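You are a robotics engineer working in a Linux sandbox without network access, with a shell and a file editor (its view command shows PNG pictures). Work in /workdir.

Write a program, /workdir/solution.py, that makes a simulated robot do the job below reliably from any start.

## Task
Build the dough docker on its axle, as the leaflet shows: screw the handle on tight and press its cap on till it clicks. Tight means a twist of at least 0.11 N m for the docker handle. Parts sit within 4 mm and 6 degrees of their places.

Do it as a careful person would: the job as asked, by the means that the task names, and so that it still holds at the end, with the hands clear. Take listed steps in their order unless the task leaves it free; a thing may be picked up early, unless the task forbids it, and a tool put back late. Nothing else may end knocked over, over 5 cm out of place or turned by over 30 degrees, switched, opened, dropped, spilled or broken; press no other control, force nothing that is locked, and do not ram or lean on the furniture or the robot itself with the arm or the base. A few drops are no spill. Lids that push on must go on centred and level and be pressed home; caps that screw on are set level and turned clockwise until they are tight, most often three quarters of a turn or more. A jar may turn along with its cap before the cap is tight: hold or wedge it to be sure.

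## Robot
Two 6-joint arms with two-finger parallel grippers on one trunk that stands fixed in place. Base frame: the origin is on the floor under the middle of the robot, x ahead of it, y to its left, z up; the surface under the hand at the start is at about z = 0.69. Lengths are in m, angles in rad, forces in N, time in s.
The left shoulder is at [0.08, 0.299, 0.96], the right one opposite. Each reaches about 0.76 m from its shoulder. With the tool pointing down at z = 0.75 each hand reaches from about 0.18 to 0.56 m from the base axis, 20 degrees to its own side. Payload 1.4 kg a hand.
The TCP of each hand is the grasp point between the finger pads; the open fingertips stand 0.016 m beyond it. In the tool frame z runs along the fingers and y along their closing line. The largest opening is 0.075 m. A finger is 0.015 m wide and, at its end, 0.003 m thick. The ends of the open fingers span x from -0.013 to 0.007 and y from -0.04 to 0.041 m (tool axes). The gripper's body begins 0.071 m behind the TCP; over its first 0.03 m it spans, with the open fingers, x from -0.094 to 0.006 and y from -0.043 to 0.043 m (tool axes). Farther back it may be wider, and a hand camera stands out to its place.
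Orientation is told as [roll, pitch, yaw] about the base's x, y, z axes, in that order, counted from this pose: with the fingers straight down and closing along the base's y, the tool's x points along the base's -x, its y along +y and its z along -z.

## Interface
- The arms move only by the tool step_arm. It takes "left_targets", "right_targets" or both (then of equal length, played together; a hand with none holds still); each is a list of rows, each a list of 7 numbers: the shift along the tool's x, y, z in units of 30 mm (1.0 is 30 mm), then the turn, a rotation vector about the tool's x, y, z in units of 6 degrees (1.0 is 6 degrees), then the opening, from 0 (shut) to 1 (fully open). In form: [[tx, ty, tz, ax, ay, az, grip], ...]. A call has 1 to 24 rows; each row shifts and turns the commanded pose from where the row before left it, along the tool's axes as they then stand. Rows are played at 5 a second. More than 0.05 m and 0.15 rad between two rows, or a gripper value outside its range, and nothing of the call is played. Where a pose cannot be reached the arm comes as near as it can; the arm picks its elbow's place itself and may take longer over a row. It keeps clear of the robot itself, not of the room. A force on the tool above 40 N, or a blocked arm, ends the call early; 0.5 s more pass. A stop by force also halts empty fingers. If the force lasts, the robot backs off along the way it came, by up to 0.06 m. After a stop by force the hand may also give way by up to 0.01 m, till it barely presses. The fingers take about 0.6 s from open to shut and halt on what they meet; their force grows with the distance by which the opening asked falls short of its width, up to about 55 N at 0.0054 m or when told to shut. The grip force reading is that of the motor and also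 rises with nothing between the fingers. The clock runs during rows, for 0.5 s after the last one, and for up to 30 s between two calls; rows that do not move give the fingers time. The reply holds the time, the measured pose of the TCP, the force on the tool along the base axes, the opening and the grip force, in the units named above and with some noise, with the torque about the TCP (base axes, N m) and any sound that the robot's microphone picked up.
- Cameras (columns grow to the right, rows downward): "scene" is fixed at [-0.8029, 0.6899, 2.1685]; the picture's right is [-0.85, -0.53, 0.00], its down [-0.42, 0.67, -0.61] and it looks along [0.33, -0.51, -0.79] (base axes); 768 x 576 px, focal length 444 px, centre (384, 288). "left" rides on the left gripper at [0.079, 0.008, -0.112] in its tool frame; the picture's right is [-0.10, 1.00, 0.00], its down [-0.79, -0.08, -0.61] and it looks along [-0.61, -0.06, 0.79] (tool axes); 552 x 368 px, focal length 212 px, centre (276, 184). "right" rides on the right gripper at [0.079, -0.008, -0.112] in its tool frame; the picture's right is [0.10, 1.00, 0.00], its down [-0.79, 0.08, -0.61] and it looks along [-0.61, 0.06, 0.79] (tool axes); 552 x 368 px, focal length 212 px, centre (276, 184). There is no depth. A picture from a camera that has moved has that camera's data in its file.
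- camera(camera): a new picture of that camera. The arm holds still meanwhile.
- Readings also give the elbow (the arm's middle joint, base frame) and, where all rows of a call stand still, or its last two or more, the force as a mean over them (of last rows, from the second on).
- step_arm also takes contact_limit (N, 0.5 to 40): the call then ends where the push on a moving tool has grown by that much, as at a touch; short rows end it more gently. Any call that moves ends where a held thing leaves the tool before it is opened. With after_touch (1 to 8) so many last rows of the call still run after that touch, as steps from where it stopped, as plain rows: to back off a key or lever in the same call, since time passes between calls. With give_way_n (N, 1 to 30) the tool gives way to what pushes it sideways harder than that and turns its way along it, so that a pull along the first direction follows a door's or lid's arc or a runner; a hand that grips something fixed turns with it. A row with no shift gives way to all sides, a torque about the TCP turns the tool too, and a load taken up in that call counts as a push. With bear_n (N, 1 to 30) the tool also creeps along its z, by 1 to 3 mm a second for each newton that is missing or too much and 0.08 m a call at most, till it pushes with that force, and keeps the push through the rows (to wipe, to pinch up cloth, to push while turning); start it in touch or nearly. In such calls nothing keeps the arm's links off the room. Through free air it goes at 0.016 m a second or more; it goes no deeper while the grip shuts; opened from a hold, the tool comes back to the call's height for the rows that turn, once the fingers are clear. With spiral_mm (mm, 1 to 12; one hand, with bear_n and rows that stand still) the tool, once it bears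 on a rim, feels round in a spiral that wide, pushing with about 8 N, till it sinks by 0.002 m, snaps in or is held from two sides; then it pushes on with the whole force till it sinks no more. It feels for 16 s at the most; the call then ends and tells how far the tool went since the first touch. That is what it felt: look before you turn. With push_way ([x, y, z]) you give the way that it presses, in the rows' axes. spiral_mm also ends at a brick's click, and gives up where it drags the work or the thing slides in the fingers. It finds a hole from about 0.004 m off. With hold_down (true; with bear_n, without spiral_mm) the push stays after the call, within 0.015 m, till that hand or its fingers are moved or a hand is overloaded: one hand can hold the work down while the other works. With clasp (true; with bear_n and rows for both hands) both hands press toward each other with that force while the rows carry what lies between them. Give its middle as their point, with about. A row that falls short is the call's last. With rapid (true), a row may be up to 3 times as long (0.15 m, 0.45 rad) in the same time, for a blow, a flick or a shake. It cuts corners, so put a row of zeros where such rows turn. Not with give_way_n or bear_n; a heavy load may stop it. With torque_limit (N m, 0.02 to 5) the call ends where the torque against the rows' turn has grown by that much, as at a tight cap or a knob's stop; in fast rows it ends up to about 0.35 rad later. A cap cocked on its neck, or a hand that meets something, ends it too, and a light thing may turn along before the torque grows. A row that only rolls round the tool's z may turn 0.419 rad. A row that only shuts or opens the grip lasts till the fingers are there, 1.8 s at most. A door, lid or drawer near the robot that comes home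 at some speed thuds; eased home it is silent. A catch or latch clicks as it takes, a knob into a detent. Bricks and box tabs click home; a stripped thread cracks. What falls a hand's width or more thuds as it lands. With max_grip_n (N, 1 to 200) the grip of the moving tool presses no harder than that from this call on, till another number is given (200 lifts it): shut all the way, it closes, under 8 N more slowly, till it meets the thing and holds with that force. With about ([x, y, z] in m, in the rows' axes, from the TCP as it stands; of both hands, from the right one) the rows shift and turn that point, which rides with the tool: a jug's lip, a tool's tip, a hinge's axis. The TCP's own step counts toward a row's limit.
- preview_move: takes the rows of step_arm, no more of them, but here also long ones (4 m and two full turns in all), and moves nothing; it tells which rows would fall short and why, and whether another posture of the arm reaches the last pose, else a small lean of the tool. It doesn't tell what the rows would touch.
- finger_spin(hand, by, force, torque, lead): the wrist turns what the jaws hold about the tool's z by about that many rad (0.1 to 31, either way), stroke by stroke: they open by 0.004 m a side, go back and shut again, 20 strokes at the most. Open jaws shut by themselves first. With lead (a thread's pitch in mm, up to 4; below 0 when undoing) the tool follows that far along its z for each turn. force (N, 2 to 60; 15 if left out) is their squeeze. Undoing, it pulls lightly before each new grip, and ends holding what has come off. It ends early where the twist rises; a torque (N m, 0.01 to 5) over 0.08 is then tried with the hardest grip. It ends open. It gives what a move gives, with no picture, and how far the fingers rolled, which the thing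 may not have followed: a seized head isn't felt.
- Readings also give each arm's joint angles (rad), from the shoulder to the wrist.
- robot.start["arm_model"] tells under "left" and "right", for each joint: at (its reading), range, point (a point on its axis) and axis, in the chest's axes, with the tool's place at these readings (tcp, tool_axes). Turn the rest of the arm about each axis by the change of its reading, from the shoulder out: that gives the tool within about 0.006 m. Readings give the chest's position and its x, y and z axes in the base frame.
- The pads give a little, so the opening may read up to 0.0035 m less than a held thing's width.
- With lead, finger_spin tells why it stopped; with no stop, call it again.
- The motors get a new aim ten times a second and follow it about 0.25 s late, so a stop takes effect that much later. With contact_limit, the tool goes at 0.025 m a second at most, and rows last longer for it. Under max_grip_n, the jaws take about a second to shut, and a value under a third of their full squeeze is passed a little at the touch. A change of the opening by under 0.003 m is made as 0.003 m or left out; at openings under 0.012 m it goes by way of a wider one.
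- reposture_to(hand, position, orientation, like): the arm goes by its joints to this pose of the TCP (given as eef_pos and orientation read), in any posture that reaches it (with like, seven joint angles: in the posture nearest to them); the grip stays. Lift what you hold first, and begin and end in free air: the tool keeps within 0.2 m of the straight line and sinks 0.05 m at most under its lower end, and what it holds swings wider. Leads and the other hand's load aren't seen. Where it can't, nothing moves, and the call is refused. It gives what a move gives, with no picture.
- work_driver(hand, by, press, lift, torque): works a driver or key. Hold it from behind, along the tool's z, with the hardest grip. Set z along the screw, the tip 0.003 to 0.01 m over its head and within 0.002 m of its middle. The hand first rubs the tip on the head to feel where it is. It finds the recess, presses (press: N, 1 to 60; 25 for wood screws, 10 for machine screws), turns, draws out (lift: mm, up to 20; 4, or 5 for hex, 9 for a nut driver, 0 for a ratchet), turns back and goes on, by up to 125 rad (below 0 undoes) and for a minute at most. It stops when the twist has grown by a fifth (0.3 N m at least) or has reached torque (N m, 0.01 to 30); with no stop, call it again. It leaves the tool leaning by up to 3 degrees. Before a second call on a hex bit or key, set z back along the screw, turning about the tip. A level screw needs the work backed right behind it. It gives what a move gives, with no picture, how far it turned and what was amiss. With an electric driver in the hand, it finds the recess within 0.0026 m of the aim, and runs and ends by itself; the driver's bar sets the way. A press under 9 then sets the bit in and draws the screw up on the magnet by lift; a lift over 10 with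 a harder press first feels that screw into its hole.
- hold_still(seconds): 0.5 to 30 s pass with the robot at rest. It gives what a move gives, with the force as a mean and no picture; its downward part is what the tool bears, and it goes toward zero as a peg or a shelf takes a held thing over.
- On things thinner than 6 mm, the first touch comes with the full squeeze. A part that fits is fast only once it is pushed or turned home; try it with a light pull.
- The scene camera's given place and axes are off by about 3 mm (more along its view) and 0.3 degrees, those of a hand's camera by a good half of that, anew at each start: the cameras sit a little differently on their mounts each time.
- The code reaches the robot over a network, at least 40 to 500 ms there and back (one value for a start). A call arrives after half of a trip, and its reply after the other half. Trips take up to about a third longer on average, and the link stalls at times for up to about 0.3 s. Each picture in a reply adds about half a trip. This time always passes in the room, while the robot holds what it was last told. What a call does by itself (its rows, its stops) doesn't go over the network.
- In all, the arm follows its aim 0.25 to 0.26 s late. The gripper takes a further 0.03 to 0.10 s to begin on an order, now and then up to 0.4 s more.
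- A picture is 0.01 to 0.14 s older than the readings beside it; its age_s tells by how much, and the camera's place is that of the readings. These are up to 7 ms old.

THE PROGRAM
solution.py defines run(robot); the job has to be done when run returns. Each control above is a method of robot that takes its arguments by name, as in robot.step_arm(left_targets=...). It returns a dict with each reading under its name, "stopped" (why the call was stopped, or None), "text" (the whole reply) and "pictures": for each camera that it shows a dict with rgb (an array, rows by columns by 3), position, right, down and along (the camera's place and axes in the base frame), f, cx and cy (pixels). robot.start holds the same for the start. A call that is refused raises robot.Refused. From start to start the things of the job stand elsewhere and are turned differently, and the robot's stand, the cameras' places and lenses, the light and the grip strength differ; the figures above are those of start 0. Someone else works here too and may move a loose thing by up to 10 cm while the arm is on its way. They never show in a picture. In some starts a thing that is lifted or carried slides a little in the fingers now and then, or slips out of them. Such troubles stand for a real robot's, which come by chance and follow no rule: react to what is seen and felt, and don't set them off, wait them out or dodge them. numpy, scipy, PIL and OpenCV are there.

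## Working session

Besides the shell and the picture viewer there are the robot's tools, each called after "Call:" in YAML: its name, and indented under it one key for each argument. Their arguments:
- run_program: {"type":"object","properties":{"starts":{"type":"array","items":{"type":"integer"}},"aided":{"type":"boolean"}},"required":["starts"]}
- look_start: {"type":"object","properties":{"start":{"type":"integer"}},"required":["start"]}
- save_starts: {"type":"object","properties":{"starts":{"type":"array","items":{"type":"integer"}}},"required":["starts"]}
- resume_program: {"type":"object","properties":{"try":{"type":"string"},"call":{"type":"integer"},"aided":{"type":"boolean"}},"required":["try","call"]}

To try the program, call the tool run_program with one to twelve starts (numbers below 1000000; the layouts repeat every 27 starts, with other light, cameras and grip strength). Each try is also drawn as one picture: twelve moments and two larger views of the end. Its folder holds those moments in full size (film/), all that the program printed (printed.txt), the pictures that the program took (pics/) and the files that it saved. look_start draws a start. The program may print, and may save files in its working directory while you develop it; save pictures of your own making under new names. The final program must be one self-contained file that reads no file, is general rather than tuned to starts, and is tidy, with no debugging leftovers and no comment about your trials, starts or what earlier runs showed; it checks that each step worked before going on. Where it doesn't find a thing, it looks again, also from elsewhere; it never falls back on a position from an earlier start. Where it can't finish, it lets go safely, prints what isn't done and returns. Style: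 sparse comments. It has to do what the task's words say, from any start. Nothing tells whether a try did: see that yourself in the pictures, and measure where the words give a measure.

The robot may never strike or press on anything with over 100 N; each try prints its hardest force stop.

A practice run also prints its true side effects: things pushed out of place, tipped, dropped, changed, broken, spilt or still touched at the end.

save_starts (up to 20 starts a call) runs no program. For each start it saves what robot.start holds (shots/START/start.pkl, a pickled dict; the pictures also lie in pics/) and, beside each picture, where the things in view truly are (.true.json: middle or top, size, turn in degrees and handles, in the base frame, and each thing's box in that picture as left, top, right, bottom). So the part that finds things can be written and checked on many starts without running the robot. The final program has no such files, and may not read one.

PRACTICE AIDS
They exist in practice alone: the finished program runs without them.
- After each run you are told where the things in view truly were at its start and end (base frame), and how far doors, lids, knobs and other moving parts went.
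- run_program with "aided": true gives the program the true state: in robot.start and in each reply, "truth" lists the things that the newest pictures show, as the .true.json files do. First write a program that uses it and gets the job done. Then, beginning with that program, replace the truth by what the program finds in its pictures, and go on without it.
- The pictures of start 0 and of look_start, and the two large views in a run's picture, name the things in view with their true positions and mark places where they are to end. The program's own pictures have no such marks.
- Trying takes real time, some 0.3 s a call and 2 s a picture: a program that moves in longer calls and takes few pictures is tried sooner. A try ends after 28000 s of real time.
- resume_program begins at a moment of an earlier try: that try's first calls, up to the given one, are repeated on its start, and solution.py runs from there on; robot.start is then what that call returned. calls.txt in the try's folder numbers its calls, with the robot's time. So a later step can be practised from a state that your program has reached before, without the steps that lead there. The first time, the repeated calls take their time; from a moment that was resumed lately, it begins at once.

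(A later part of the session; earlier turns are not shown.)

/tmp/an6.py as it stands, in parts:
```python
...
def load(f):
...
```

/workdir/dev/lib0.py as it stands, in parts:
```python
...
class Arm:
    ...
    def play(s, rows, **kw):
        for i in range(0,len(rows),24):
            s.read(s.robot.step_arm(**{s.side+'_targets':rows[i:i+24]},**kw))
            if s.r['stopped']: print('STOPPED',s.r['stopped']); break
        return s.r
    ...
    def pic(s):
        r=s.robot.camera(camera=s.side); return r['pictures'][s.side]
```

View /tmp/v100.png

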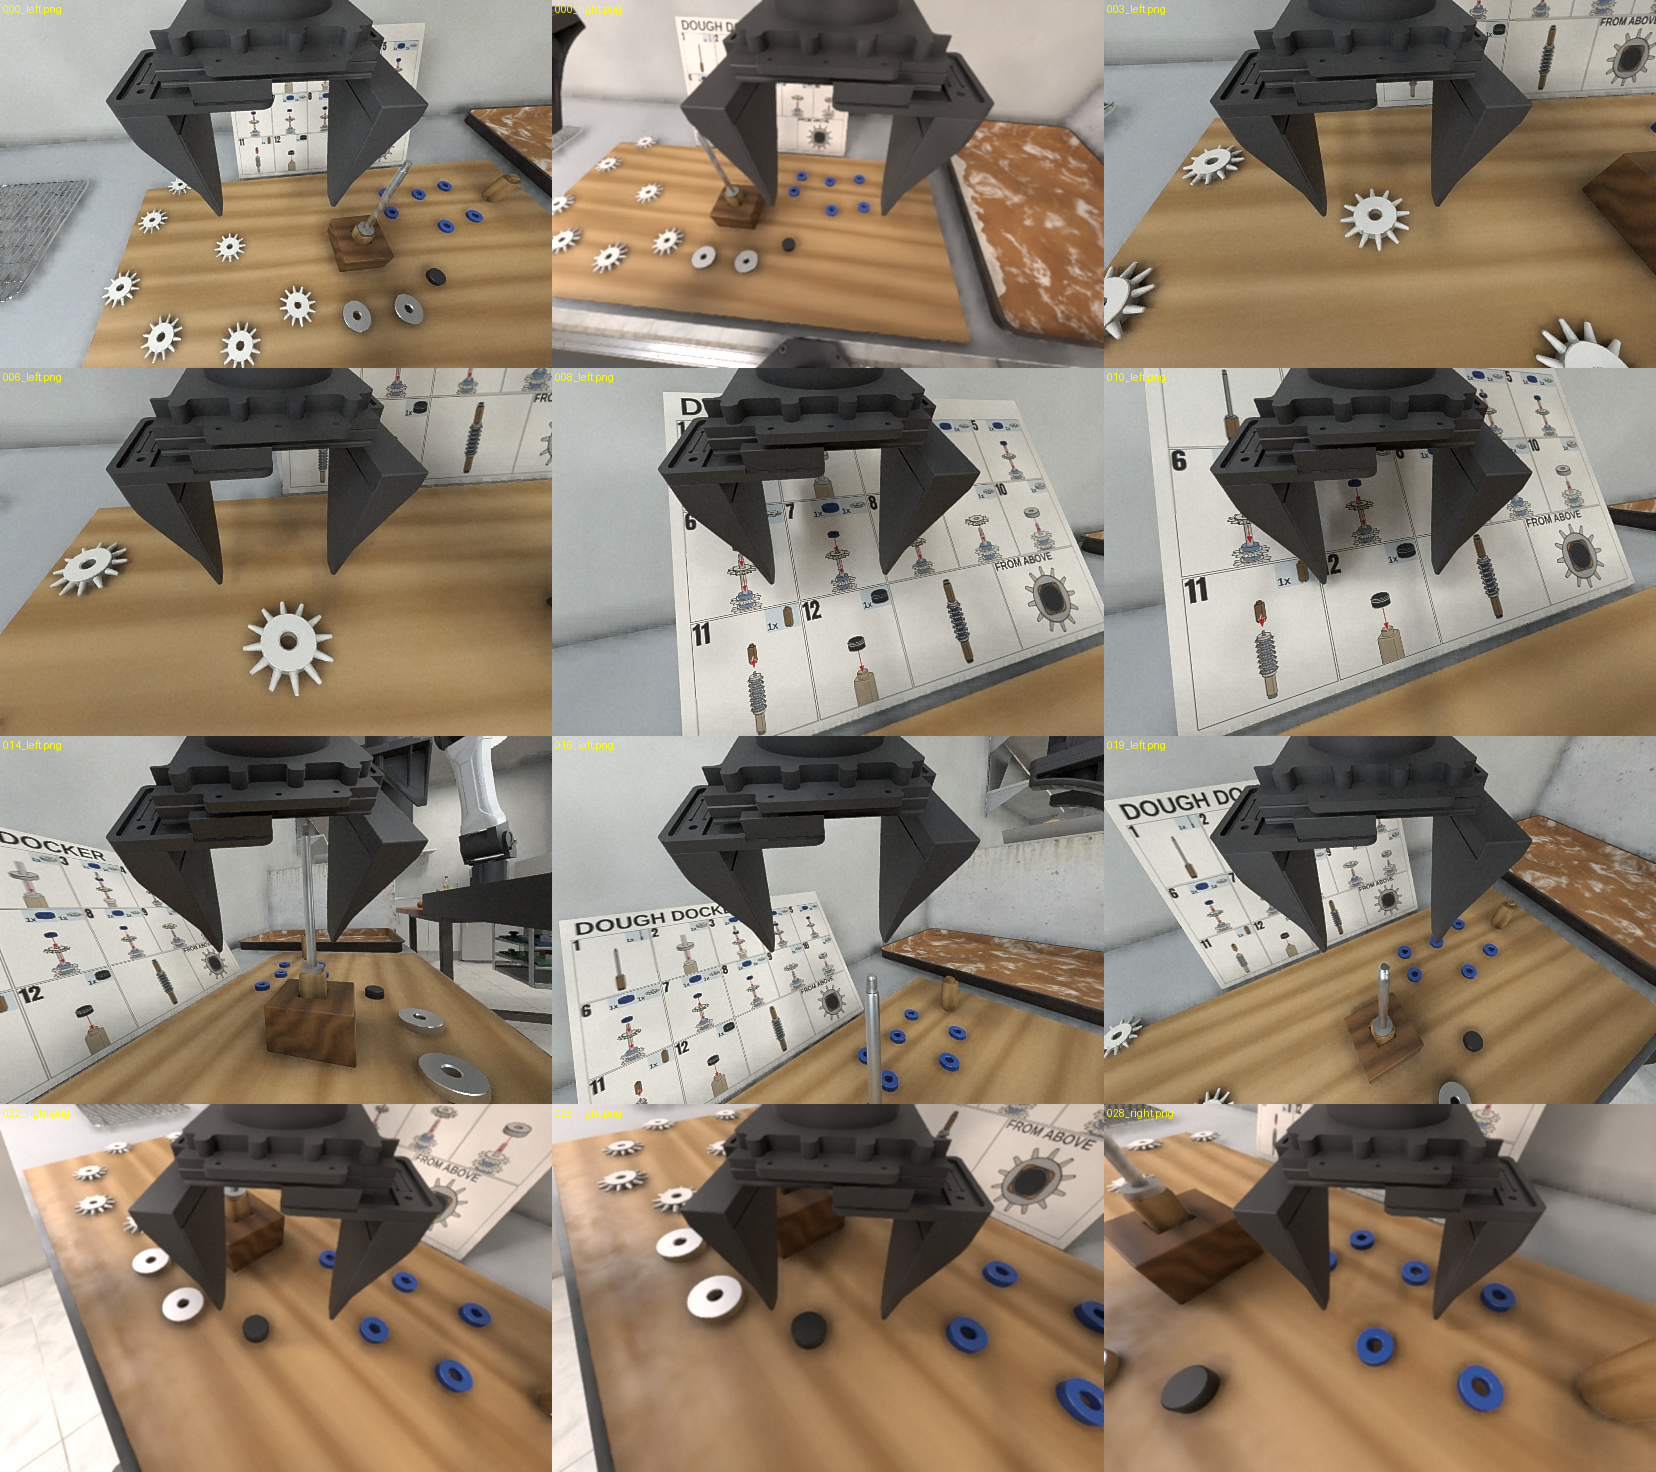

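```bash
cd /workdir; python3 - <<'E'
import pickle, numpy as np
from PIL import Image
log=pickle.load(open('runs/006_start0/log.pkl','rb'))
k=0
for n,kw,r in log:
    if n in('note','start'): continue
    k+=1
    if n=='camera':
        c=r['pictures'][kw['camera']]
        print(k,{a:b for a,b in c.items() if a!='rgb'}, r.keys())
        import glob
        print(glob.glob('runs/006_start0/pics/%03d*'%k))
        im=np.array(Image.open('runs/006_start0/pics/%03d_%s.png'%(k,kw['camera'])))
        print(im.shape,np.abs(im.astype(int)-c['rgb']).max()); break
for n,kw,r in log:
    if n=='step_arm':
        print({a:b for a,b in r.items()}); break
E
head -20 runs/006_start0/calls.txt | cut -c1-200; df -h /workdir | tail -1; du -sh runs
```

```text
6 {'position': array([0.4515, 0.3332, 0.8946]), 'right': array([ 0.0876,  0.9961, -0.0081]), 'down': array([ 0.8314, -0.0686,  0.5514]), 'along': array([ 0.5488, -0.055 , -0.8341]), 'f': 212.1, 'cx': 276.0, 'cy': 184.0, 'age_s': 0.025} dict_keys(['stopped', 'text', 'taken', 'pictures'])
[]
1 1.6 s step_arm
2 3.3 s step_arm
3 5.4 s step_arm
4 6.6 s step_arm
5 7.9 s step_arm
6 8.1 s camera
7 9.6 s step_arm
8 9.7 s camera
9 11.3 s step_arm
10 11.4 s camera
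11 13.0 s step_arm
12 13.1 s camera
13 14.7 s step_arm
14 14.8 s camera
15 16.4 s step_arm
16 16.6 s camera
17 18.1 s step_arm
18 18.3 s camera
19 19.9 s step_arm
20 20.1 s camera
/dev/vda        252G  1.7G   80G   3% /
222M	runsTraceback (most recent call last):
  File "<stdin>", line 13, in <module>
    fp = builtins.open(filename, "rb")
FileNotFoundError: [Errno 2] No such file or directory: 'runs/006_start0/pics/006_left.png'
```

```bash
cd /workdir; ls runs/006_start0 runs/006_start0/pics | head -40; ls runs/005_start0/pics | wc -l;  ls runs/004_start0/pics | head -30; python3 - <<'E'
import pickle, numpy as np
log=pickle.load(open('runs/006_start0/log.pkl','rb'))
for n,kw,r in log:
    if n=='step_arm':
        print({a:b for a,b in r.items()}); break
E
```

```text
runs/006_start0:
calls.txt
film
film.png
log.pkl
pics
printed.txt
solution.py

runs/006_start0/pics:
000_left.json
000_left.png
000_right.json
000_right.png
000_scene.json
000_scene.png
007_left.json
007_left.png
009_right.json
009_right.png
012_left.json
012_left.png
014_right.json
014_right.png
016_left.json
016_left.png
019_right.json
019_right.png
021_left.json
021_left.png
023_right.json
023_right.png
126
000_left.json
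000_left.png
000_right.json
000_right.png
000_scene.json
000_scene.png
003_left.json
003_left.png
006_left.json
006_left.png
008_left.json
008_left.png
010_left.json
010_left.png
014_left.json
014_left.png
016_left.json
016_left.png
019_left.json
019_left.png
022_right.json
022_right.png
025_right.json
025_right.png
028_right.json
028_right.png
032_right.json
032_right.png
034_right.json
034_right.png
{'stopped': None, 'text': "clock: 1.6\nleft_eef_pos: [0.347, 0.2874, 0.9682]\nleft_orientation: [0.0, -0.005, -0.024]\nleft_contact_force: [0.0, 0.4, 0.1]\nleft_ft_torque: [-0.01, -0.02, -0.01]\nleft_width: 0.075\nleft_grip_force: 0.2\nleft_joint angles: [0.042, 0.222, 0.0, 1.625, 1.29, 1.573, 0.017]\nleft_elbow: [0.1381, 0.297, 1.2182]\nright_eef_pos: [0.2957, -0.1502, 0.8989]\nright_orientation: [-0.033, 0.03, -0.016]\nright_contact_force: [1.8, 0.9, 0.7]\nright_ft_torque: [0.01, 0.02, 0.01]\nright_width: 0.075\nright_grip_force: 0.1\nright_joint angles: [0.497, 0.257, 0.0, 1.866, 1.061, 1.585, 0.513]\nright_elbow: [0.1373, -0.2581, 1.2148]\nright joints allow a turn about the tool's z of: [1.571, -2.618]\nchest position: [-0.0001, 0.0001, 0.96]\nchest axes: [[1.0, 0.0, 0.0], [0.0, 1.0, 0.0], [0.0, 0.0, 1.0]]", 'clock': 1.6, 'left_eef_pos': [0.347, 0.2874, 0.9682], 'left_orientation': [0.0, -0.005, -0.024], 'left_contact_force': [0.0, 0.4, 0.1], 'left_ft_torque': [-0.01, -0.02, -0.01], 'left_width': 0.075, 'left_grip_force': 0.2, 'left_joint angles': [0.042, 0.222, 0.0, 1.625, 1.29, 1.573, 0.017], 'left_elbow': [0.1381, 0.297, 1.2182], 'right_eef_pos': [0.2957, -0.1502, 0.8989], 'right_orientation': [-0.033, 0.03, -0.016], 'right_contact_force': [1.8, 0.9, 0.7], 'right_ft_torque': [0.01, 0.02, 0.01], 'right_width': 0.075, 'right_grip_force': 0.1, 'right_joint angles': [0.497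, 0.257, 0.0, 1.866, 1.061, 1.585, 0.513], 'right_elbow': [0.1373, -0.2581, 1.2148], "right joints allow a turn about the tool's z of": [1.571, -2.618], 'chest position': [-0.0001, 0.0001, 0.96], 'chest axes': [[1.0, 0.0, 0.0], [0.0, 1.0, 0.0], [0.0, 0.0, 1.0]], 'pictures': {}}
```

```bash
cd /workdir; cat > dev/core.py <<'E'
"""Build the dough docker: thread flanges, wheels and spacers on the axle, screw the handle on, press the cap home."""
import cv2
import numpy as np
from scipy.optimize import least_squares
from scipy.spatial.transform import Rotation

BOARD = 0.702
UP = np.array([0.0, 0.0, 1.0])
DOWN = np.diag([-1.0, 1.0, -1.0])
OPENING = 0.075


class Trouble(Exception):
    """A step did not work."""


def rot(v):
    return cv2.Rodrigues(np.asarray(v, float))[0]


def turn_of(R):
    return Rotation.from_matrix(R).as_rotvec()


def cross(a, b):
    return a[..., [1, 2, 0]] * b[..., [2, 0, 1]] - a[..., [2, 0, 1]] * b[..., [1, 2, 0]]


def norm(v):
    return np.linalg.norm(v, axis=-1)


def wrap(angle, period=2 * np.pi):
    return (angle + period / 2) % period - period / 2


def heading(yaw):
    return np.array([np.cos(yaw), np.sin(yaw), 0.0])


def tool(yaw, lean):
    """Tool axes with a level closing line and the fingers leaning toward the heading."""
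    return rot([0, 0, yaw]) @ rot([0, -lean, 0]) @ DOWN


def camera_axes(shot):
    u, _, v = np.linalg.svd(np.array([shot['right'], shot['down'], shot['along']]).T)
    return u @ v


class Arm:
    """One arm: its kinematics, a learnt model of where the hand truly is, and moves that lead the joints' friction."""

    JOINTS = [0, 1, 3, 4, 5, 6]
    FRICTION = np.array([5.5, 23, 18, 17, 14, 16]) * 1e-3
    BACKLASH = np.array([-2.2, -1.2, 0, -0.8, -2.7, -3.3]) * 1e-3
    TERMS = 54

    def __init__(self, robot, side):
        self.robot, self.side = robot, side
        start = robot.start
        model = start['arm_model'][side]
        chest, origin = np.array(start['chest axes']).T, np.array(start['chest position'])
        self.zero = np.array(model['at'])[self.JOINTS]
        self.limits = np.array(model['range'])[self.JOINTS]
        self.points = np.array(model['point'])[self.JOINTS] @ chest.T + origin
        axes = np.array(model['axis'])[self.JOINTS] @ chest.T
        self.axes = axes / norm(axes)[:, None]
        self.tcp = chest @ np.array(model['tcp']) + origin
        self.tcp_axes = rot(turn_of(chest @ np.array(model['tool_axes']).T))
        shot = start['pictures'][side]
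        self.eye = (np.array(shot['position']) - self.tcp) @ self.tcp_axes
        self.eye_axes = self.tcp_axes.T @ camera_axes(shot)
        self.base = self.points[0]
        self.theta = np.zeros(self.TERMS)
        self.band = self.FRICTION.copy()
        self.lead, self.play = np.zeros(6), np.zeros(6)
        self.q, self.grip, self.held = self.zero.copy(), 1.0, None
        self.read(start)

    def chain(self, q):
        """Tool pose, Jacobian and joint places for the readings q."""
        R, t = np.eye(3), np.zeros(3)
        points, axes = np.empty((6, 3)), np.empty((6, 3))
        for i in range(6):
            points[i], axes[i] = R @ self.points[i] + t, R @ self.axes[i]
            R = R @ rot(self.axes[i] * (q[i] - self.zero[i]))
            t = points[i] - R @ self.points[i]
        p = R @ self.tcp + t
        return p, R @ self.tcp_axes, np.vstack([cross(axes, p - points).T, axes.T]), points

    def model(self, q, play=0.0):
        """True tool pose, Jacobian, true camera pose and that pose's change with each learnt term."""
        p, R, J, P = self.chain(q)
        masses = np.array([1.0, 1.0, 0.4, 0.35, 0.6])
        centres = np.array([(P[1] + P[2]) / 2, (P[2] + P[3]) / 2, P[4], P[5], p + R @ [-0.04, 0, -0.09]])
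        arms = np.triu(np.ones((6, 6)))[:, 1:, None] * (centres - P[:, None])
        load = 9.81 * (J[3:].T * cross(masses @ arms, -UP)).sum(1)
        swing = q - [0, 0.7, 1.4, 0.8, 1.57, 0]
        terms = np.array([np.full(6, 0.04), 0.01 * load, 0.002 * play * np.ones(6), 0.015 * swing, 0.01 * swing ** 2])
        p, R, J, P = self.chain(q + self.BACKLASH * play + (terms * self.theta[:30].reshape(5, 6)).sum(0))
        links = np.array([P[2] - P[1], P[3] - P[2], p - P[3]])
        eye, eye_axes = p + R @ self.eye, R @ self.eye_axes
        shifts = np.vstack([0.008 * np.eye(3), 0.003 * R.T, 0.007 * links])
        turns = np.vstack([0.012 * np.eye(3), 0.012 * R.T, 0.03 * links])
        pivots = np.vstack([[P[0]] * 3, [p] * 3, P[1:4]])
        body = np.vstack([np.hstack([shifts, 0 * shifts]), np.hstack([cross(turns, p - pivots), turns])]).T
        spin = 0.003 * eye_axes.T
        mount = np.vstack([np.hstack([0.0015 * eye_axes.T, 0 * spin]), np.hstack([cross(spin, p - eye), spin])]).T
        twist = body @ self.theta[30:48]
        p, R = p + twist[:3], rot(twist[3:]) @ R
        eye_axes = R @ self.eye_axes
        eye = p + R @ self.eye + 0.0015 * eye_axes @ self.theta[48:51]
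        eye_axes = eye_axes @ rot(0.003 * self.theta[51:])
        return p, R, J, eye, eye_axes, np.hstack([J * row for row in terms] + [body, mount])

    def pose(self):
        return self.model(self.q, self.play)[:2]

    def invert(self, p, R, q, forward, margin):
        q = np.array(q, float)
        low, high = self.limits[:, 0] + margin, self.limits[:, 1] - margin
        for _ in range(25):
            at, axes, J = forward(q)[:3]
            error = np.r_[p - at, 0.2 * cv2.Rodrigues(R @ axes.T)[0].ravel()]
            if norm(error) < 2e-5:
                break
            J = J * np.array([1, 1, 1, 0.2, 0.2, 0.2])[:, None]
            step = J.T @ np.linalg.solve(J @ J.T + 2e-5 * np.eye(6), error)
            moved = np.clip(q + step * min(1, 0.5 / np.abs(step).max()), low, high)
            if np.abs(moved - q).max() < 2e-5:
                break
            q = moved
        return q, norm(error)

    def solve(self, p, R, seed=None):
        """Readings that truly put the hand at this pose, or None."""
        if seed is None:
            out = p - self.base
            seed = np.array([np.arctan2(out[1], out[0]) * self.axes[0, 2], 0.7, 1.4, 0.8, 1.57, 0])
            seed, miss = self.invert(p, R, seed, self.chain, 0.0)
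            if miss > 0.02:
                return None
        q, miss = self.invert(p, R, seed, self.model, 0.07)
        return q if miss < 3e-4 and q[2] > 0.45 else None

    def read(self, reply):
        side = self.side
        R = Rotation.from_euler('xyz', reply[side + '_orientation']).as_matrix() @ DOWN
        seed = np.array(reply[side + '_joint angles'])[self.JOINTS]
        q = self.invert(np.array(reply[side + '_eef_pos']), R, seed, self.chain, -0.1)[0]
        self.play = np.clip(self.play + (q - self.q) / 0.003, -1, 1)
        self.q, self.reply = q, reply
        self.width = reply[side + '_width']
        self.force = np.array(reply[side + '_contact_force'])
        self.torque = np.array(reply[side + '_ft_torque'])

    def rows(self, aims, grip):
        """step_arm rows that take the commanded pose through these joint aims."""
        rows, last = [], self.q + self.lead
        p, R = self.chain(last)[:2]
        for aim in aims:
            at, axes = self.chain(aim)[:2]
            parts = int(max(norm(at - p) / 0.04, norm(turn_of(R.T @ axes)) / 0.13)) + 1
            for k in range(1, parts + 1):
                at, axes = self.chain(last + (aim - last) * k / parts)[:2]
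                rows.append([*map(float, (at - p) @ R / 0.03), *map(float, turn_of(R.T @ axes) / np.radians(6)), grip])
                p, R = at, axes
            last = aim
        return rows

    def send(self, rows, **options):
        for first in range(0, len(rows), 24):
            self.read(self.robot.step_arm(**{self.side + '_targets': rows[first:first + 24]}, **options))
            if self.reply['stopped']:
                return False
        return True

    def follow(self, path, rest=3, firm=1.0, pressing=False, **options):
        """Take the readings along a joint path; the command runs ahead of each joint by its friction band."""
        aims, last, lead = [], self.q, self.lead
        for q in path:
            ahead = np.where(np.abs(q - last) > 3e-4, np.sign(q - last), 0)
            reverse = (ahead != 0) & (ahead * lead < firm * self.band)
            if reverse.any():
                lead = np.where(reverse, firm * self.band * ahead, lead)
                if not aims:
                    aims.append(last + lead)
            aims.append(q + lead)
            last = q
        before, started = self.q, self.q + self.lead
        done = self.send(self.rows(aims + aims[-1:] * rest, self.grip), **options)
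        moved = self.q - before
        if not done:
            self.lead = 0.5 * self.band * np.sign(aims[-1] - started)
        else:
            self.lead = aims[-1] - self.q
            if not pressing:
                slid = (np.abs(moved) > 0.002) & (self.lead * moved > 0)
                self.lead = np.where(slid, np.sign(moved) * self.band, np.clip(self.lead, -self.band, self.band))
        return done

    def line(self, p, R, step=0.008, seed=None):
        """Joint path along the straight line from the present true pose, or None."""
        q = self.q if seed is None else seed
        at, axes = self.model(q)[:2]
        turn = turn_of(R @ axes.T)
        count = int(max(norm(p - at) / step, norm(turn) / (5 * step))) + 1
        path = []
        for k in np.arange(1, count + 1) / count:
            q = self.solve(at + k * (p - at), rot(k * turn) @ axes, q)
            if q is None:
                return None
            path.append(q)
        return path

    def nudge(self, shift):
        """Shift the hand by a few millimetres with the three big joints."""
        J = self.model(self.q, self.play)[2]
        step = np.linalg.solve(J[:3, :3], shift)
        step[np.abs(step) < 6e-4] = 0
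        step = np.r_[step, 0, 0, 0]
        return self.follow([self.q + step / 2, self.q + step], rest=1, firm=0.85)

    def jaws(self, width, **options):
        self.grip = float(np.clip(width / OPENING, 0, 1))
        self.send([[0.0] * 6 + [self.grip]] * 2, **options)

    def shoot(self):
        shot = self.robot.camera(camera=self.side)['pictures'][self.side]
        R = camera_axes(shot) @ self.eye_axes.T
        q = self.invert(np.array(shot['position']) - R @ self.eye, R, self.q, self.chain, -0.1)[0]
        return Picture(shot, self, q)
E
cat > dev/map.py <<'E'


class Picture:
    """A hand camera's picture with the pose that the arm's model gives for it."""

    FINGER = np.array([[.0045, 0, .017], [-.002, 0, .017], [.0045, .003, .017], [.005, .011, -.012], [.005, 0, -.012],
                       [-.016, 0, -.008], [-.016, .011, -.008], [.005, .028, -.034], [.005, 0, -.06],
                       [-.012, .038, -.06], [-.06, 0, -.06], [.005, .02, -.06]])

    def __init__(self, shot, arm, q):
        self.rgb = shot['rgb'].astype(np.float32)
        self.f, self.centre = shot['f'], np.array([shot['cx'], shot['cy']]) - 0.5
        self.arm, self.q, self.play = arm, q, arm.play.copy()
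        self.seen = []
        self.place()
        self.free = self.unmasked(arm.width)

    def place(self):
        self.tcp, self.tool, self.J, self.p, self.R, self.terms = self.arm.model(self.q, self.play)

    def unmasked(self, width):
        mask = np.zeros(self.rgb.shape[:2], np.uint8)
        for sign in (-1, 1):
            uv = self.pixels(self.tcp + ((self.FINGER + [0, width / 2, 0]) * [1, sign, 1]) @ self.tool.T)
            for part in (uv[:7], uv[3:]):
                cv2.fillConvexPoly(mask, cv2.convexHull(np.round(part).astype(np.int32)), 1)
        mask[255:, 105:460] = 1
        return cv2.dilate(mask, np.ones((7, 7), np.uint8)) == 0

    def pixels(self, points):
        X = (np.asarray(points) - self.p) @ self.R
        return self.centre + self.f * X[..., :2] / np.maximum(X[..., 2:], 1e-3)

    def rays(self, uv):
        uv = (np.asarray(uv, float) - self.centre) / self.f
        return np.concatenate([uv, np.ones_like(uv[..., :1])], -1) @ self.R.T

    def hit(self, uv, z):
        d = self.rays(uv)
        return self.p + d * ((z - self.p[2]) / d[..., 2:])

    def shows(self, points):
        u, v = np.moveaxis(np.round(self.pixels(points)).astype(int), -1, 0)
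        height, width = self.free.shape
        inside = (u >= 0) & (u < width) & (v >= 0) & (v < height)
        return inside & self.free[v % height, u % width]


class Mark:
    """A thing's place in the map."""

    def __init__(self, kind, p, spread):
        self.kind, self.p = kind, np.array(p, float)
        self.prior, self.spread = self.p.copy(), np.array(spread, float)
        self.here, self.up, self.spin, self.hits, self.misses = True, np.eye(3), 0.0, 0, 0


class Map:
    """Fits both arms' error terms and all marks to every picture taken so far."""

    JITTER = 0.0012

    def __init__(self, arms):
        self.arms, self.marks, self.pictures = arms, [], []
        self.cover = np.eye(2 * Arm.TERMS)

    def add(self, kind, p, spread=(0.05, 0.05, 2e-4)):
        mark = Mark(kind, p, spread)
        mark.column = len(self.cover)
        self.marks.append(mark)
        self.cover = np.pad(self.cover, (0, 3))
        self.cover[-3:, -3:] = np.diag(mark.spread ** 2)
        return mark

    def of(self, kind):
        return [m for m in self.marks if m.kind == kind and m.here]

    def expect(self, picture, marks):
        """Pixels of the marks, their change with all unknowns, and the scatter from the joints' jitter."""
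        P = np.array([m.p for m in marks])
        X = (P - picture.p) @ picture.R
        D = picture.f / X[:, 2, None, None] * (picture.R.T[:2] - X[:, :2, None] / X[:, 2, None, None] * picture.R[:, 2])
        by_twist = np.concatenate([-D, cross(D, (P - picture.tcp)[:, None])], 2).reshape(-1, 6)
        A = np.zeros((2 * len(marks), len(self.cover)))
        first = self.arms.index(picture.arm) * Arm.TERMS
        A[:, first:first + Arm.TERMS] = by_twist @ picture.terms
        for i, mark in enumerate(marks):
            A[2 * i:2 * i + 2, mark.column:mark.column + 3] = D[i]
        jitter = self.JITTER * by_twist @ picture.J
        return picture.pixels(P).ravel(), A, jitter @ jitter.T

    def adjust(self, rounds=1):
        for _ in range(rounds):
            spread = np.concatenate([np.ones(2 * Arm.TERMS)] + [m.spread for m in self.marks])
            H = np.diag(spread ** -2.0)
            g = -np.concatenate([a.theta for a in self.arms] + [m.p - m.prior for m in self.marks]) / spread ** 2
            for picture in self.pictures:
                if not picture.seen:
                    continue
                picture.place()
                marks, uv, sigma = zip(*picture.seen)
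                expected, A, jitter = self.expect(picture, marks)
                error, noise = np.ravel(uv) - expected, np.repeat(sigma, 2) ** 2
                rest = noise * np.linalg.solve(jitter + np.diag(noise), error)
                picture.error = error
                if picture.settled:
                    noise = noise * np.repeat(1 + (rest ** 2 / noise).reshape(-1, 2).sum(1) / 8, 2)
                picture.settled = True
                weighted = np.linalg.solve(jitter + np.diag(noise), A).T
                H += weighted @ A
                g += weighted @ error
            self.cover = np.linalg.inv(H)
            step = self.cover @ g
            for i, arm in enumerate(self.arms):
                arm.theta = arm.theta + step[i * Arm.TERMS:(i + 1) * Arm.TERMS]
            for mark in self.marks:
                mark.p = mark.p + step[mark.column:mark.column + 3]
        for picture in self.pictures[-1:]:
            picture.place()

    def match(self, picture, finds):
        """Pairs of find and mark that agree with one another and with what is known."""
        marks = [m for m in self.marks if m.here and (m.p - picture.p) @ picture.R[:, 2] > 0.03]
        if not marks or not finds:
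            return {}
        expected, A, jitter = self.expect(picture, marks)
        cover = A @ self.cover @ A.T + 4 * jitter + np.eye(len(A))
        uv = np.array([f.uv for f in finds])
        alike = np.array([[f.kind == m.kind for m in marks] for f in finds])
        index = np.arange(len(marks))

        def gaps(mean, cover, allowed):
            blocks = cover.reshape(len(marks), 2, len(marks), 2)[index, :, index]
            d = uv[:, None] - mean.reshape(-1, 2)
            return np.where(allowed, np.einsum('fmi,mij,fmj->fm', d, np.linalg.inv(blocks), d), np.inf)

        def grow(i, j):
            mean, C, allowed, pairs, score = expected, cover, alike.copy(), {}, 0.0
            gap = gaps(mean, C, allowed)
            while gap[i, j] < 25:
                pairs[i], score = marks[j], score + 30 - gap[i, j]
                allowed[i], allowed[:, j] = False, False
                two = slice(2 * j, 2 * j + 2)
                gain = C[:, two] @ np.linalg.inv(C[two, two])
                mean, C = mean + gain @ (uv[i] - mean[two]), C - gain @ C[two] + 1e-6 * np.eye(len(C))
                gap = gaps(mean, C, allowed)
                i, j = np.unravel_index(gap.argmin(), gap.shape)
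            return score, pairs

        first = gaps(expected, cover, alike)
        seeds = [np.unravel_index(k, first.shape) for k in np.argsort(first, axis=None)[:12]]
        return max((grow(i, j) for i, j in seeds), key=lambda result: result[0])[1]
E
sed -i 's/        self.seen = \[\]/        self.seen, self.settled = [], False/' dev/map.py
cat > dev/rec.py <<'E'


import pickle, time
class Rec:
    def __init__(s, robot):
        s._r=robot; s.start=robot.start; s.Refused=robot.Refused; s.log=[('start',{},robot.start)]; s.n=0; s.out=open('notes.txt','w')
    def __getattr__(s,n):
        f=getattr(s._r,n)
        def g(**kw):
            r=f(**kw); s.n+=1; k=dict(r)
            if r.get('pictures'):
                k['pictures']={a:dict(c,rgb=cv2.imencode('.png',c['rgb'])[1]) for a,c in r['pictures'].items()}
            if 'truth' in r and r['truth']: s.truth=r['truth']
            s.log.append((n,kw,k))
            if r.get('stopped'): s.note('STOP',n,r['stopped'])
            extra=[l for l in r.get('text','').split('\n') if l and not l.startswith(('clock','left_','right_','chest','left joints','right joints'))]
            if extra and n!='camera': s.note('TEXT',n,' | '.join(extra))
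            return r
        return g
    def note(s,*a):
        with np.printoptions(precision=4,suppress=True,linewidth=200):
            print('[%d]'%s.n,*[round(float(x),4) if isinstance(x,(float,np.floating)) else x for x in a],file=s.out,flush=True)
    def save(s):
        pickle.dump(s.log,open('log.pkl','wb'))
E
```

```text
(no output)
```

```bash
cd /workdir; cat > dev/vis.py <<'E'


# Outer radius, bore radius and thickness of the flat parts.
SHAPES = {'wheel': (0.0171, 0.0054, 0.009), 'spacer': (0.0129, 0.0053, 0.008),
          'flange': (0.02, 0.0054, 0.009), 'cap': (0.0127, 0.0, 0.012)}
PIN_RADIUS, PIN_PITCH = 0.028, np.pi / 6


def reach_of(kind):
    return PIN_RADIUS if kind == 'wheel' else SHAPES[kind][0]


def warmth(rgb):
    return np.log((rgb[..., 0] + 8) / (rgb[..., 2] + 8))


def soft(inside, blur):
    """Share of each pixel that lies where the field is positive."""
    gy, gx = np.gradient(inside)
    return 0.5 + 0.5 * np.tanh(0.85 * inside / (np.hypot(gx, gy) + 1e-9) / blur)


def draw_part(kind, eye, rays, spin, blur):
    """Cover of a flat part's faces in a patch of pixels, seen from eye in the part's axes; the last two are background."""
    radius, bore, height = SHAPES[kind]
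    slope = (rays[..., 0] + 1j * rays[..., 1]) / np.minimum(rays[..., 2], -0.05)
    mid = eye[0] + 1j * eye[1] - eye[2] * slope
    high, low = mid + slope * height / 2, mid - slope * height / 2
    t = np.clip((high * np.conj(high - low)).real / (np.abs(high - low) ** 2 + 1e-12), 0, 1)
    top = soft(radius - np.abs(high), blur)
    side = np.maximum(soft(radius - np.abs(high + t * (low - high)), blur) - top, 0)
    faces = []
    if kind == 'wheel':
        back = np.exp(-1j * (np.round((np.angle(mid) - spin) / PIN_PITCH) * PIN_PITCH + spin))
        at, way = mid * back, slope * back
        off = np.abs(at.imag) / np.sqrt(1 + way.imag ** 2)
        out = PIN_RADIUS - at.real + way.real * way.imag * at.imag / (1 + way.imag ** 2)
        inside = np.minimum(0.001 + 0.12 * out - off, out) / np.abs(np.gradient(mid, axis=1))
        pins = (0.5 + 0.5 * np.tanh(0.85 * inside / blur)) * (1 - top) * (1 - side * soft(radius - np.abs(mid), blur))
        side = side * (1 - pins)
        faces.append(pins)
    ground = 1 - top - side - sum(faces)
    if bore:
        hole = soft(bore - np.abs(high), blur)
        through = np.minimum(hole, soft(bore - np.abs(low), blur))
        top = top - hole
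        faces += [through, hole - through]
    return [top, side] + faces + [ground * np.exp(-np.maximum(np.abs(low) - radius, 0) / 0.006), ground]


class Patch:
    """The unmasked pixels round some points, to be explained as a sum of evenly coloured layers."""

    def __init__(self, picture, points, free=None):
        free = picture.free if free is None else free
        uv = picture.pixels(points)
        low = np.clip(np.floor(uv.min(0) - 2), 0, np.array(free.shape[::-1]) - 3).astype(int)
        high = np.clip(np.ceil(uv.max(0) + 3), low + 3, free.shape[::-1]).astype(int)
        U, V = np.meshgrid(np.arange(low[0], high[0]), np.arange(low[1], high[1]))
        hull = np.zeros(U.shape, np.uint8)
        cv2.fillConvexPoly(hull, cv2.convexHull(np.round(np.clip(uv - low, -999, 999)).astype(np.int32)), 1)
        self.use = (cv2.dilate(hull, np.ones((3, 3), np.uint8)) > 0) & free[V, U]
        self.size = self.use.sum()
        self.image, self.rgb = picture.rgb[V, U], picture.rgb[V, U][self.use]
        self.rays = picture.rays(np.stack([U, V], -1))
        self.x, self.y = (U - U.mean()) / U.shape[1], (V - V.mean()) / U.shape[0]

    def explain(self, layers):
        ground = layers[-1]
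        A = np.stack([layer[self.use] for layer in layers + [ground * self.x, ground * self.y]], 1)
        self.colours = np.linalg.solve(A.T @ A + 1e-2 * np.eye(A.shape[1]), A.T @ self.rgb)
        self.drawn = A @ self.colours
        return (self.drawn - self.rgb).ravel()

    def misfit(self):
        return (self.drawn - self.rgb).std() / np.sqrt(self.rgb.var(0).mean() + 1e-6)


def descend(residual, v, rounds=8):
    """Robust Gauss-Newton on parameters that are scaled to about a pixel each."""
    def cost(r):
        return np.sqrt(1 + (r / 15) ** 2).sum()

    v = np.array(v, float)
    r = residual(v)
    for _ in range(rounds):
        J = np.stack([(residual(v + 0.02 * e) - r) / 0.02 for e in np.eye(len(v))], 1)
        weighted = J.T / np.sqrt(1 + (r / 15) ** 2)
        step = -np.linalg.solve(weighted @ J + 1e-3 * np.eye(len(v)), weighted @ r)
        step *= min(1, 3 / (np.abs(step).max() + 1e-9))
        for stride in (1.5, 0.7, 0.25):
            tried = residual(v + stride * step)
            if cost(tried) < cost(r):
                v, r = v + stride * step, tried
                break
        else:
            break
        if np.abs(step).max() < 0.04:
            break
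    residual(v)
    return v


def circle(radius, heights, count=16):
    return np.array([radius * heading(a) + z * UP for a in np.arange(count) * 2 * np.pi / count for z in heights])


class Find:
    """A flat part fitted to a picture. freedom 2: in its plane; 3: also its distance; 5: also its tilt."""

    def __init__(self, picture, kind, p, up=np.eye(3), freedom=2, margin=None, spin=None):
        self.kind, self.p, self.up, self.misfit = kind, p, up, 9.0
        patch = self.patch = Patch(picture, p + circle(margin or reach_of(kind) + 0.005, (-0.007, 0.007)) @ up.T)
        if patch.size < 50:
            return
        distance = norm(p - picture.p)
        ways = np.array([up[:, 0], up[:, 1], 3 * (p - picture.p) / distance]) * max(distance / picture.f, 0.001)

        def residual(v):
            shape = np.r_[v[2:], np.zeros(5 - freedom)]
            self.p, self.spin = p + shape[:3] @ ways, 0.05 * v[1]
            self.up = up @ rot([0.05 * shape[3], 0.05 * shape[4], 0])
            layers = draw_part(kind, (picture.p - self.p) @ self.up, patch.rays @ self.up, self.spin, 0.9 * np.exp(0.3 * v[0]))
            return np.r_[patch.explain(layers), 10 * v[0], 5 * shape[3:]]

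        spins = np.arange(6) * PIN_PITCH / 6 if kind == 'wheel' and spin is None else [spin or 0.0]
        descend(residual, min((np.r_[0, s / 0.05, np.zeros(freedom)] for s in spins), key=lambda v: norm(residual(v))))
        self.misfit, self.uv = patch.misfit(), picture.pixels(self.p)
        self.top, self.ground = np.maximum(patch.colours[0], 0), np.maximum(patch.colours[-3], 0)

    def plausible(self):
        if self.misfit > 0.5 or warmth(self.ground) - warmth(self.top) < 0.12:
            return False
        if self.kind == 'spacer':
            return warmth(self.top) < -0.4
        return abs(warmth(self.top)) < 0.4 and (self.top.sum() < 0.6 * self.ground.sum()) == (self.kind == 'cap')


def from_above(picture, z, cell=0.0015, span=0.45):
    """The picture redrawn on a level plane: colours, validity and the place of each cell."""
    steps = np.arange(-span, span, cell)
    places = np.stack(np.meshgrid(picture.p[0] + steps, picture.p[1] + steps, [z]), -1)[:, :, 0]
    uv = picture.pixels(places).astype(np.float32)
    valid = cv2.remap(picture.free.astype(np.float32), uv, None, cv2.INTER_NEAREST) > 0
    valid &= norm(places - picture.p) < min(0.55, 3.2 * (picture.p[2] - z))
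    return cv2.remap(picture.rgb, uv, None, cv2.INTER_LINEAR), valid, places


def candidates(picture):
    """Places on the board where a ring of one colour stands out from wood round it."""
    cell = 0.0015
    rgb, valid, places = from_above(picture, BOARD + 0.008, cell)
    warm, light = warmth(rgb), np.log(rgb.mean(2) + 8)
    weight = valid.astype(np.float32)
    distance = np.hypot(*np.mgrid[-26:27, -26:27]) * cell

    def mean(image, inner, outer):
        kernel = ((distance >= inner) & (distance <= outer)).astype(np.float32)
        kernel /= kernel.sum()
        share = cv2.filter2D(weight, -1, kernel, borderType=cv2.BORDER_CONSTANT)
        return cv2.filter2D(image * weight, -1, kernel, borderType=cv2.BORDER_CONSTANT) / (share + 1e-3), share

    found = []
    for kinds, ring, beyond in ((['wheel', 'flange'], (0.007, 0.018), (0.028, 0.036)),
                                (['spacer'], (0.005, 0.012), (0.016, 0.022)), (['cap'], (0, 0.012), (0.016, 0.022))):
        (own, share), (around, shown) = mean(warm, *ring), mean(warm, *beyond)
        darker = mean(light, *beyond)[0] - mean(light, *ring)[0]
        if kinds == ['spacer']:
            score = (around - own - 0.4) * (own < -0.15)
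        elif kinds == ['cap']:
            score = (darker - 0.3) * (own > -0.3) * (around - own > 0.1)
        else:
            score = (around - own - 0.5 * darker - 0.12) * (np.abs(own) < 0.45) * (darker < 0.4)
        score = (score * (share > 0.8) * (shown > 0.55) * (around > 0.12)).astype(np.float32)
        peaks = (score > 0.05) & (score == cv2.dilate(score, np.ones((25, 25), np.uint8)))
        found += [(kinds, places[v, u]) for v, u in np.argwhere(peaks)]
    return found


def find_parts(picture, most=40, near=None):
    near = picture.p if near is None else near
    finds = []
    for kinds, top in sorted(candidates(picture), key=lambda c: norm(c[1] - near))[:most]:
        tries = [Find(picture, k, np.r_[top[:2], BOARD + SHAPES[k][2] / 2], margin=reach_of(kinds[0]) + 0.005) for k in kinds]
        best = min(tries, key=lambda f: f.misfit)
        if best.plausible() and all(norm(best.p - f.p) > 0.015 for f in finds):
            finds.append(best)
    return finds
E
cat > /tmp/t1.py <<'E'
import sys,pickle,time,json,glob
src=''.join(open('/workdir/dev/%s.py'%n).read() for n in('core','map','vis')); exec(src)
NM={'pin wheel':'wheel','spacer ring':'spacer','end flange':'flange','handle cap':'cap'}
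class Rb: pass
tot=[0,0,0]
for st in range(int(sys.argv[1]),int(sys.argv[2])):
    rb=Rb(); rb.start=pickle.load(open(f'/workdir/shots/{st}/start.pkl','rb'))
    T={}
    for f in glob.glob(f'/workdir/shots/{st}/pics/*.true.json'):
        for t in json.load(open(f))['things']:
            if t['name'] in NM: T[str(t['centre'])]=t
    T=list(T.values())
    for side in('left','right'):
        a=Arm(rb,side); pic=Picture(rb.start['pictures'][side],a,a.q); t0=time.time()
        C=candidates(pic); t1=time.time(); F=find_parts(pic); t2=time.time()
        tt=[t for t in json.load(open(f'/workdir/shots/{st}/pics/000_{side}.true.json'))['things'] if t['name'] in NM]
        o=''; used=set()
        for f in F:
            m=[i for i,t in enumerate(tt) if NM[t['name']]==f.kind and norm(np.array(t['centre'])-f.p)<0.06]
            m.sort(key=lambda i:norm(np.array(tt[i]['centre'])-f.p))
            if m: used.add(m[0]); tot[0]+=1
            else: o+=' FP(%s %s q%.2f)'%(f.kind,f.uv.round(),f.misfit); tot[1]+=1
        for i,t in enumerate(tt):
            b=t['box']; u,v=(b[0]+b[2])//2,(b[1]+b[3])//2
            if i not in used and pic.free[b[1]:b[3],b[0]:b[2]].all() and b[0]>0 and b[1]>0 and b[2]<551 and norm(np.array(t['centre'])-pic.p)<0.52:
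                o+=' MISS(%s %d,%d d%.2f)'%(NM[t['name']],u,v,norm(np.array(t['centre'])-pic.p)); tot[2]+=1
        print(st,side[0],len(C),len(F),'%.2f %.2f'%(t1-t0,t2-t1),'qmax %.2f'%max([f.misfit for f in F]+[0]),o)
print(tot)
E
python3 /tmp/t1.py 0 29
```

```text
0 l 25 12 0.55 1.66 qmax 0.41  FP(flange [468.  23.] q0.32) FP(cap [116.  90.] q0.29) MISS(flange 144,58 d0.43)
0 r 31 11 0.33 1.26 qmax 0.48  FP(cap [315. 122.] q0.20) FP(wheel [146.  90.] q0.39) FP(wheel [309. 175.] q0.48) FP(wheel [273. 185.] q0.44) MISS(spacer 273,186 d0.51) MISS(spacer 310,176 d0.50)Traceback (most recent call last):
  File "/tmp/t1.py", line 24, in <module>
    b=t['box']; u,v=(b[0]+b[2])//2,(b[1]+b[3])//2
      ~^^^^^^^
KeyError: 'box'
```

```bash
cd /workdir; cat > /tmp/t1.py <<'E'
import sys,pickle,time,json,glob
src=''.join(open('/workdir/dev/%s.py'%n).read() for n in('core','map','vis')); exec(src)
class Rb: pass
ims=[]
for st in map(int,sys.argv[2:]):
    rb=Rb(); rb.start=pickle.load(open(f'/workdir/shots/{st}/start.pkl','rb'))
    for side in('left','right'):
        a=Arm(rb,side); pic=Picture(rb.start['pictures'][side],a,a.q); t0=time.time()
        C=candidates(pic); t1=time.time(); F=find_parts(pic); t2=time.time()
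        im=pic.rgb.astype(np.uint8).copy(); im[~pic.free]//=2; im=np.ascontiguousarray(im[:256])
        for k,p in C: cv2.circle(im,tuple(pic.pixels(p).astype(int)),2,{'w':(255,0,0),'s':(0,255,255),'c':(255,0,255)}[k[0][0]],-1)
        for f in F: cv2.putText(im,'%s%d'%(f.kind[0],f.misfit*100),tuple((f.uv+[5,-5]).astype(int)),0,0.4,(0,255,0),1)
        ims.append(im); print(st,side,len(C),len(F),'%.2f %.2f'%(t1-t0,t2-t1))
while len(ims)%3: ims.append(ims[0]*0)
cv2.imwrite(sys.argv[1],np.vstack([np.hstack(ims[i:i+3]) for i in range(0,len(ims),3)])[...,::-1])
E
python3 /tmp/t1.py /tmp/v101.png 0 2 8 10 21 13
```

```text
0 left 25 12 0.52 1.62
0 right 31 11 0.50 1.96
2 left 26 12 0.49 2.04
2 right 27 10 0.52 1.67
8 left 32 17 0.49 1.93
8 right 34 12 0.52 2.04
10 left 19 8 0.50 1.61
10 right 22 3 0.52 1.66
21 left 19 10 0.51 1.47
21 right 37 14 0.43 2.11
13 left 13 8 0.49 1.08
13 right 19 5 0.52 1.33
```

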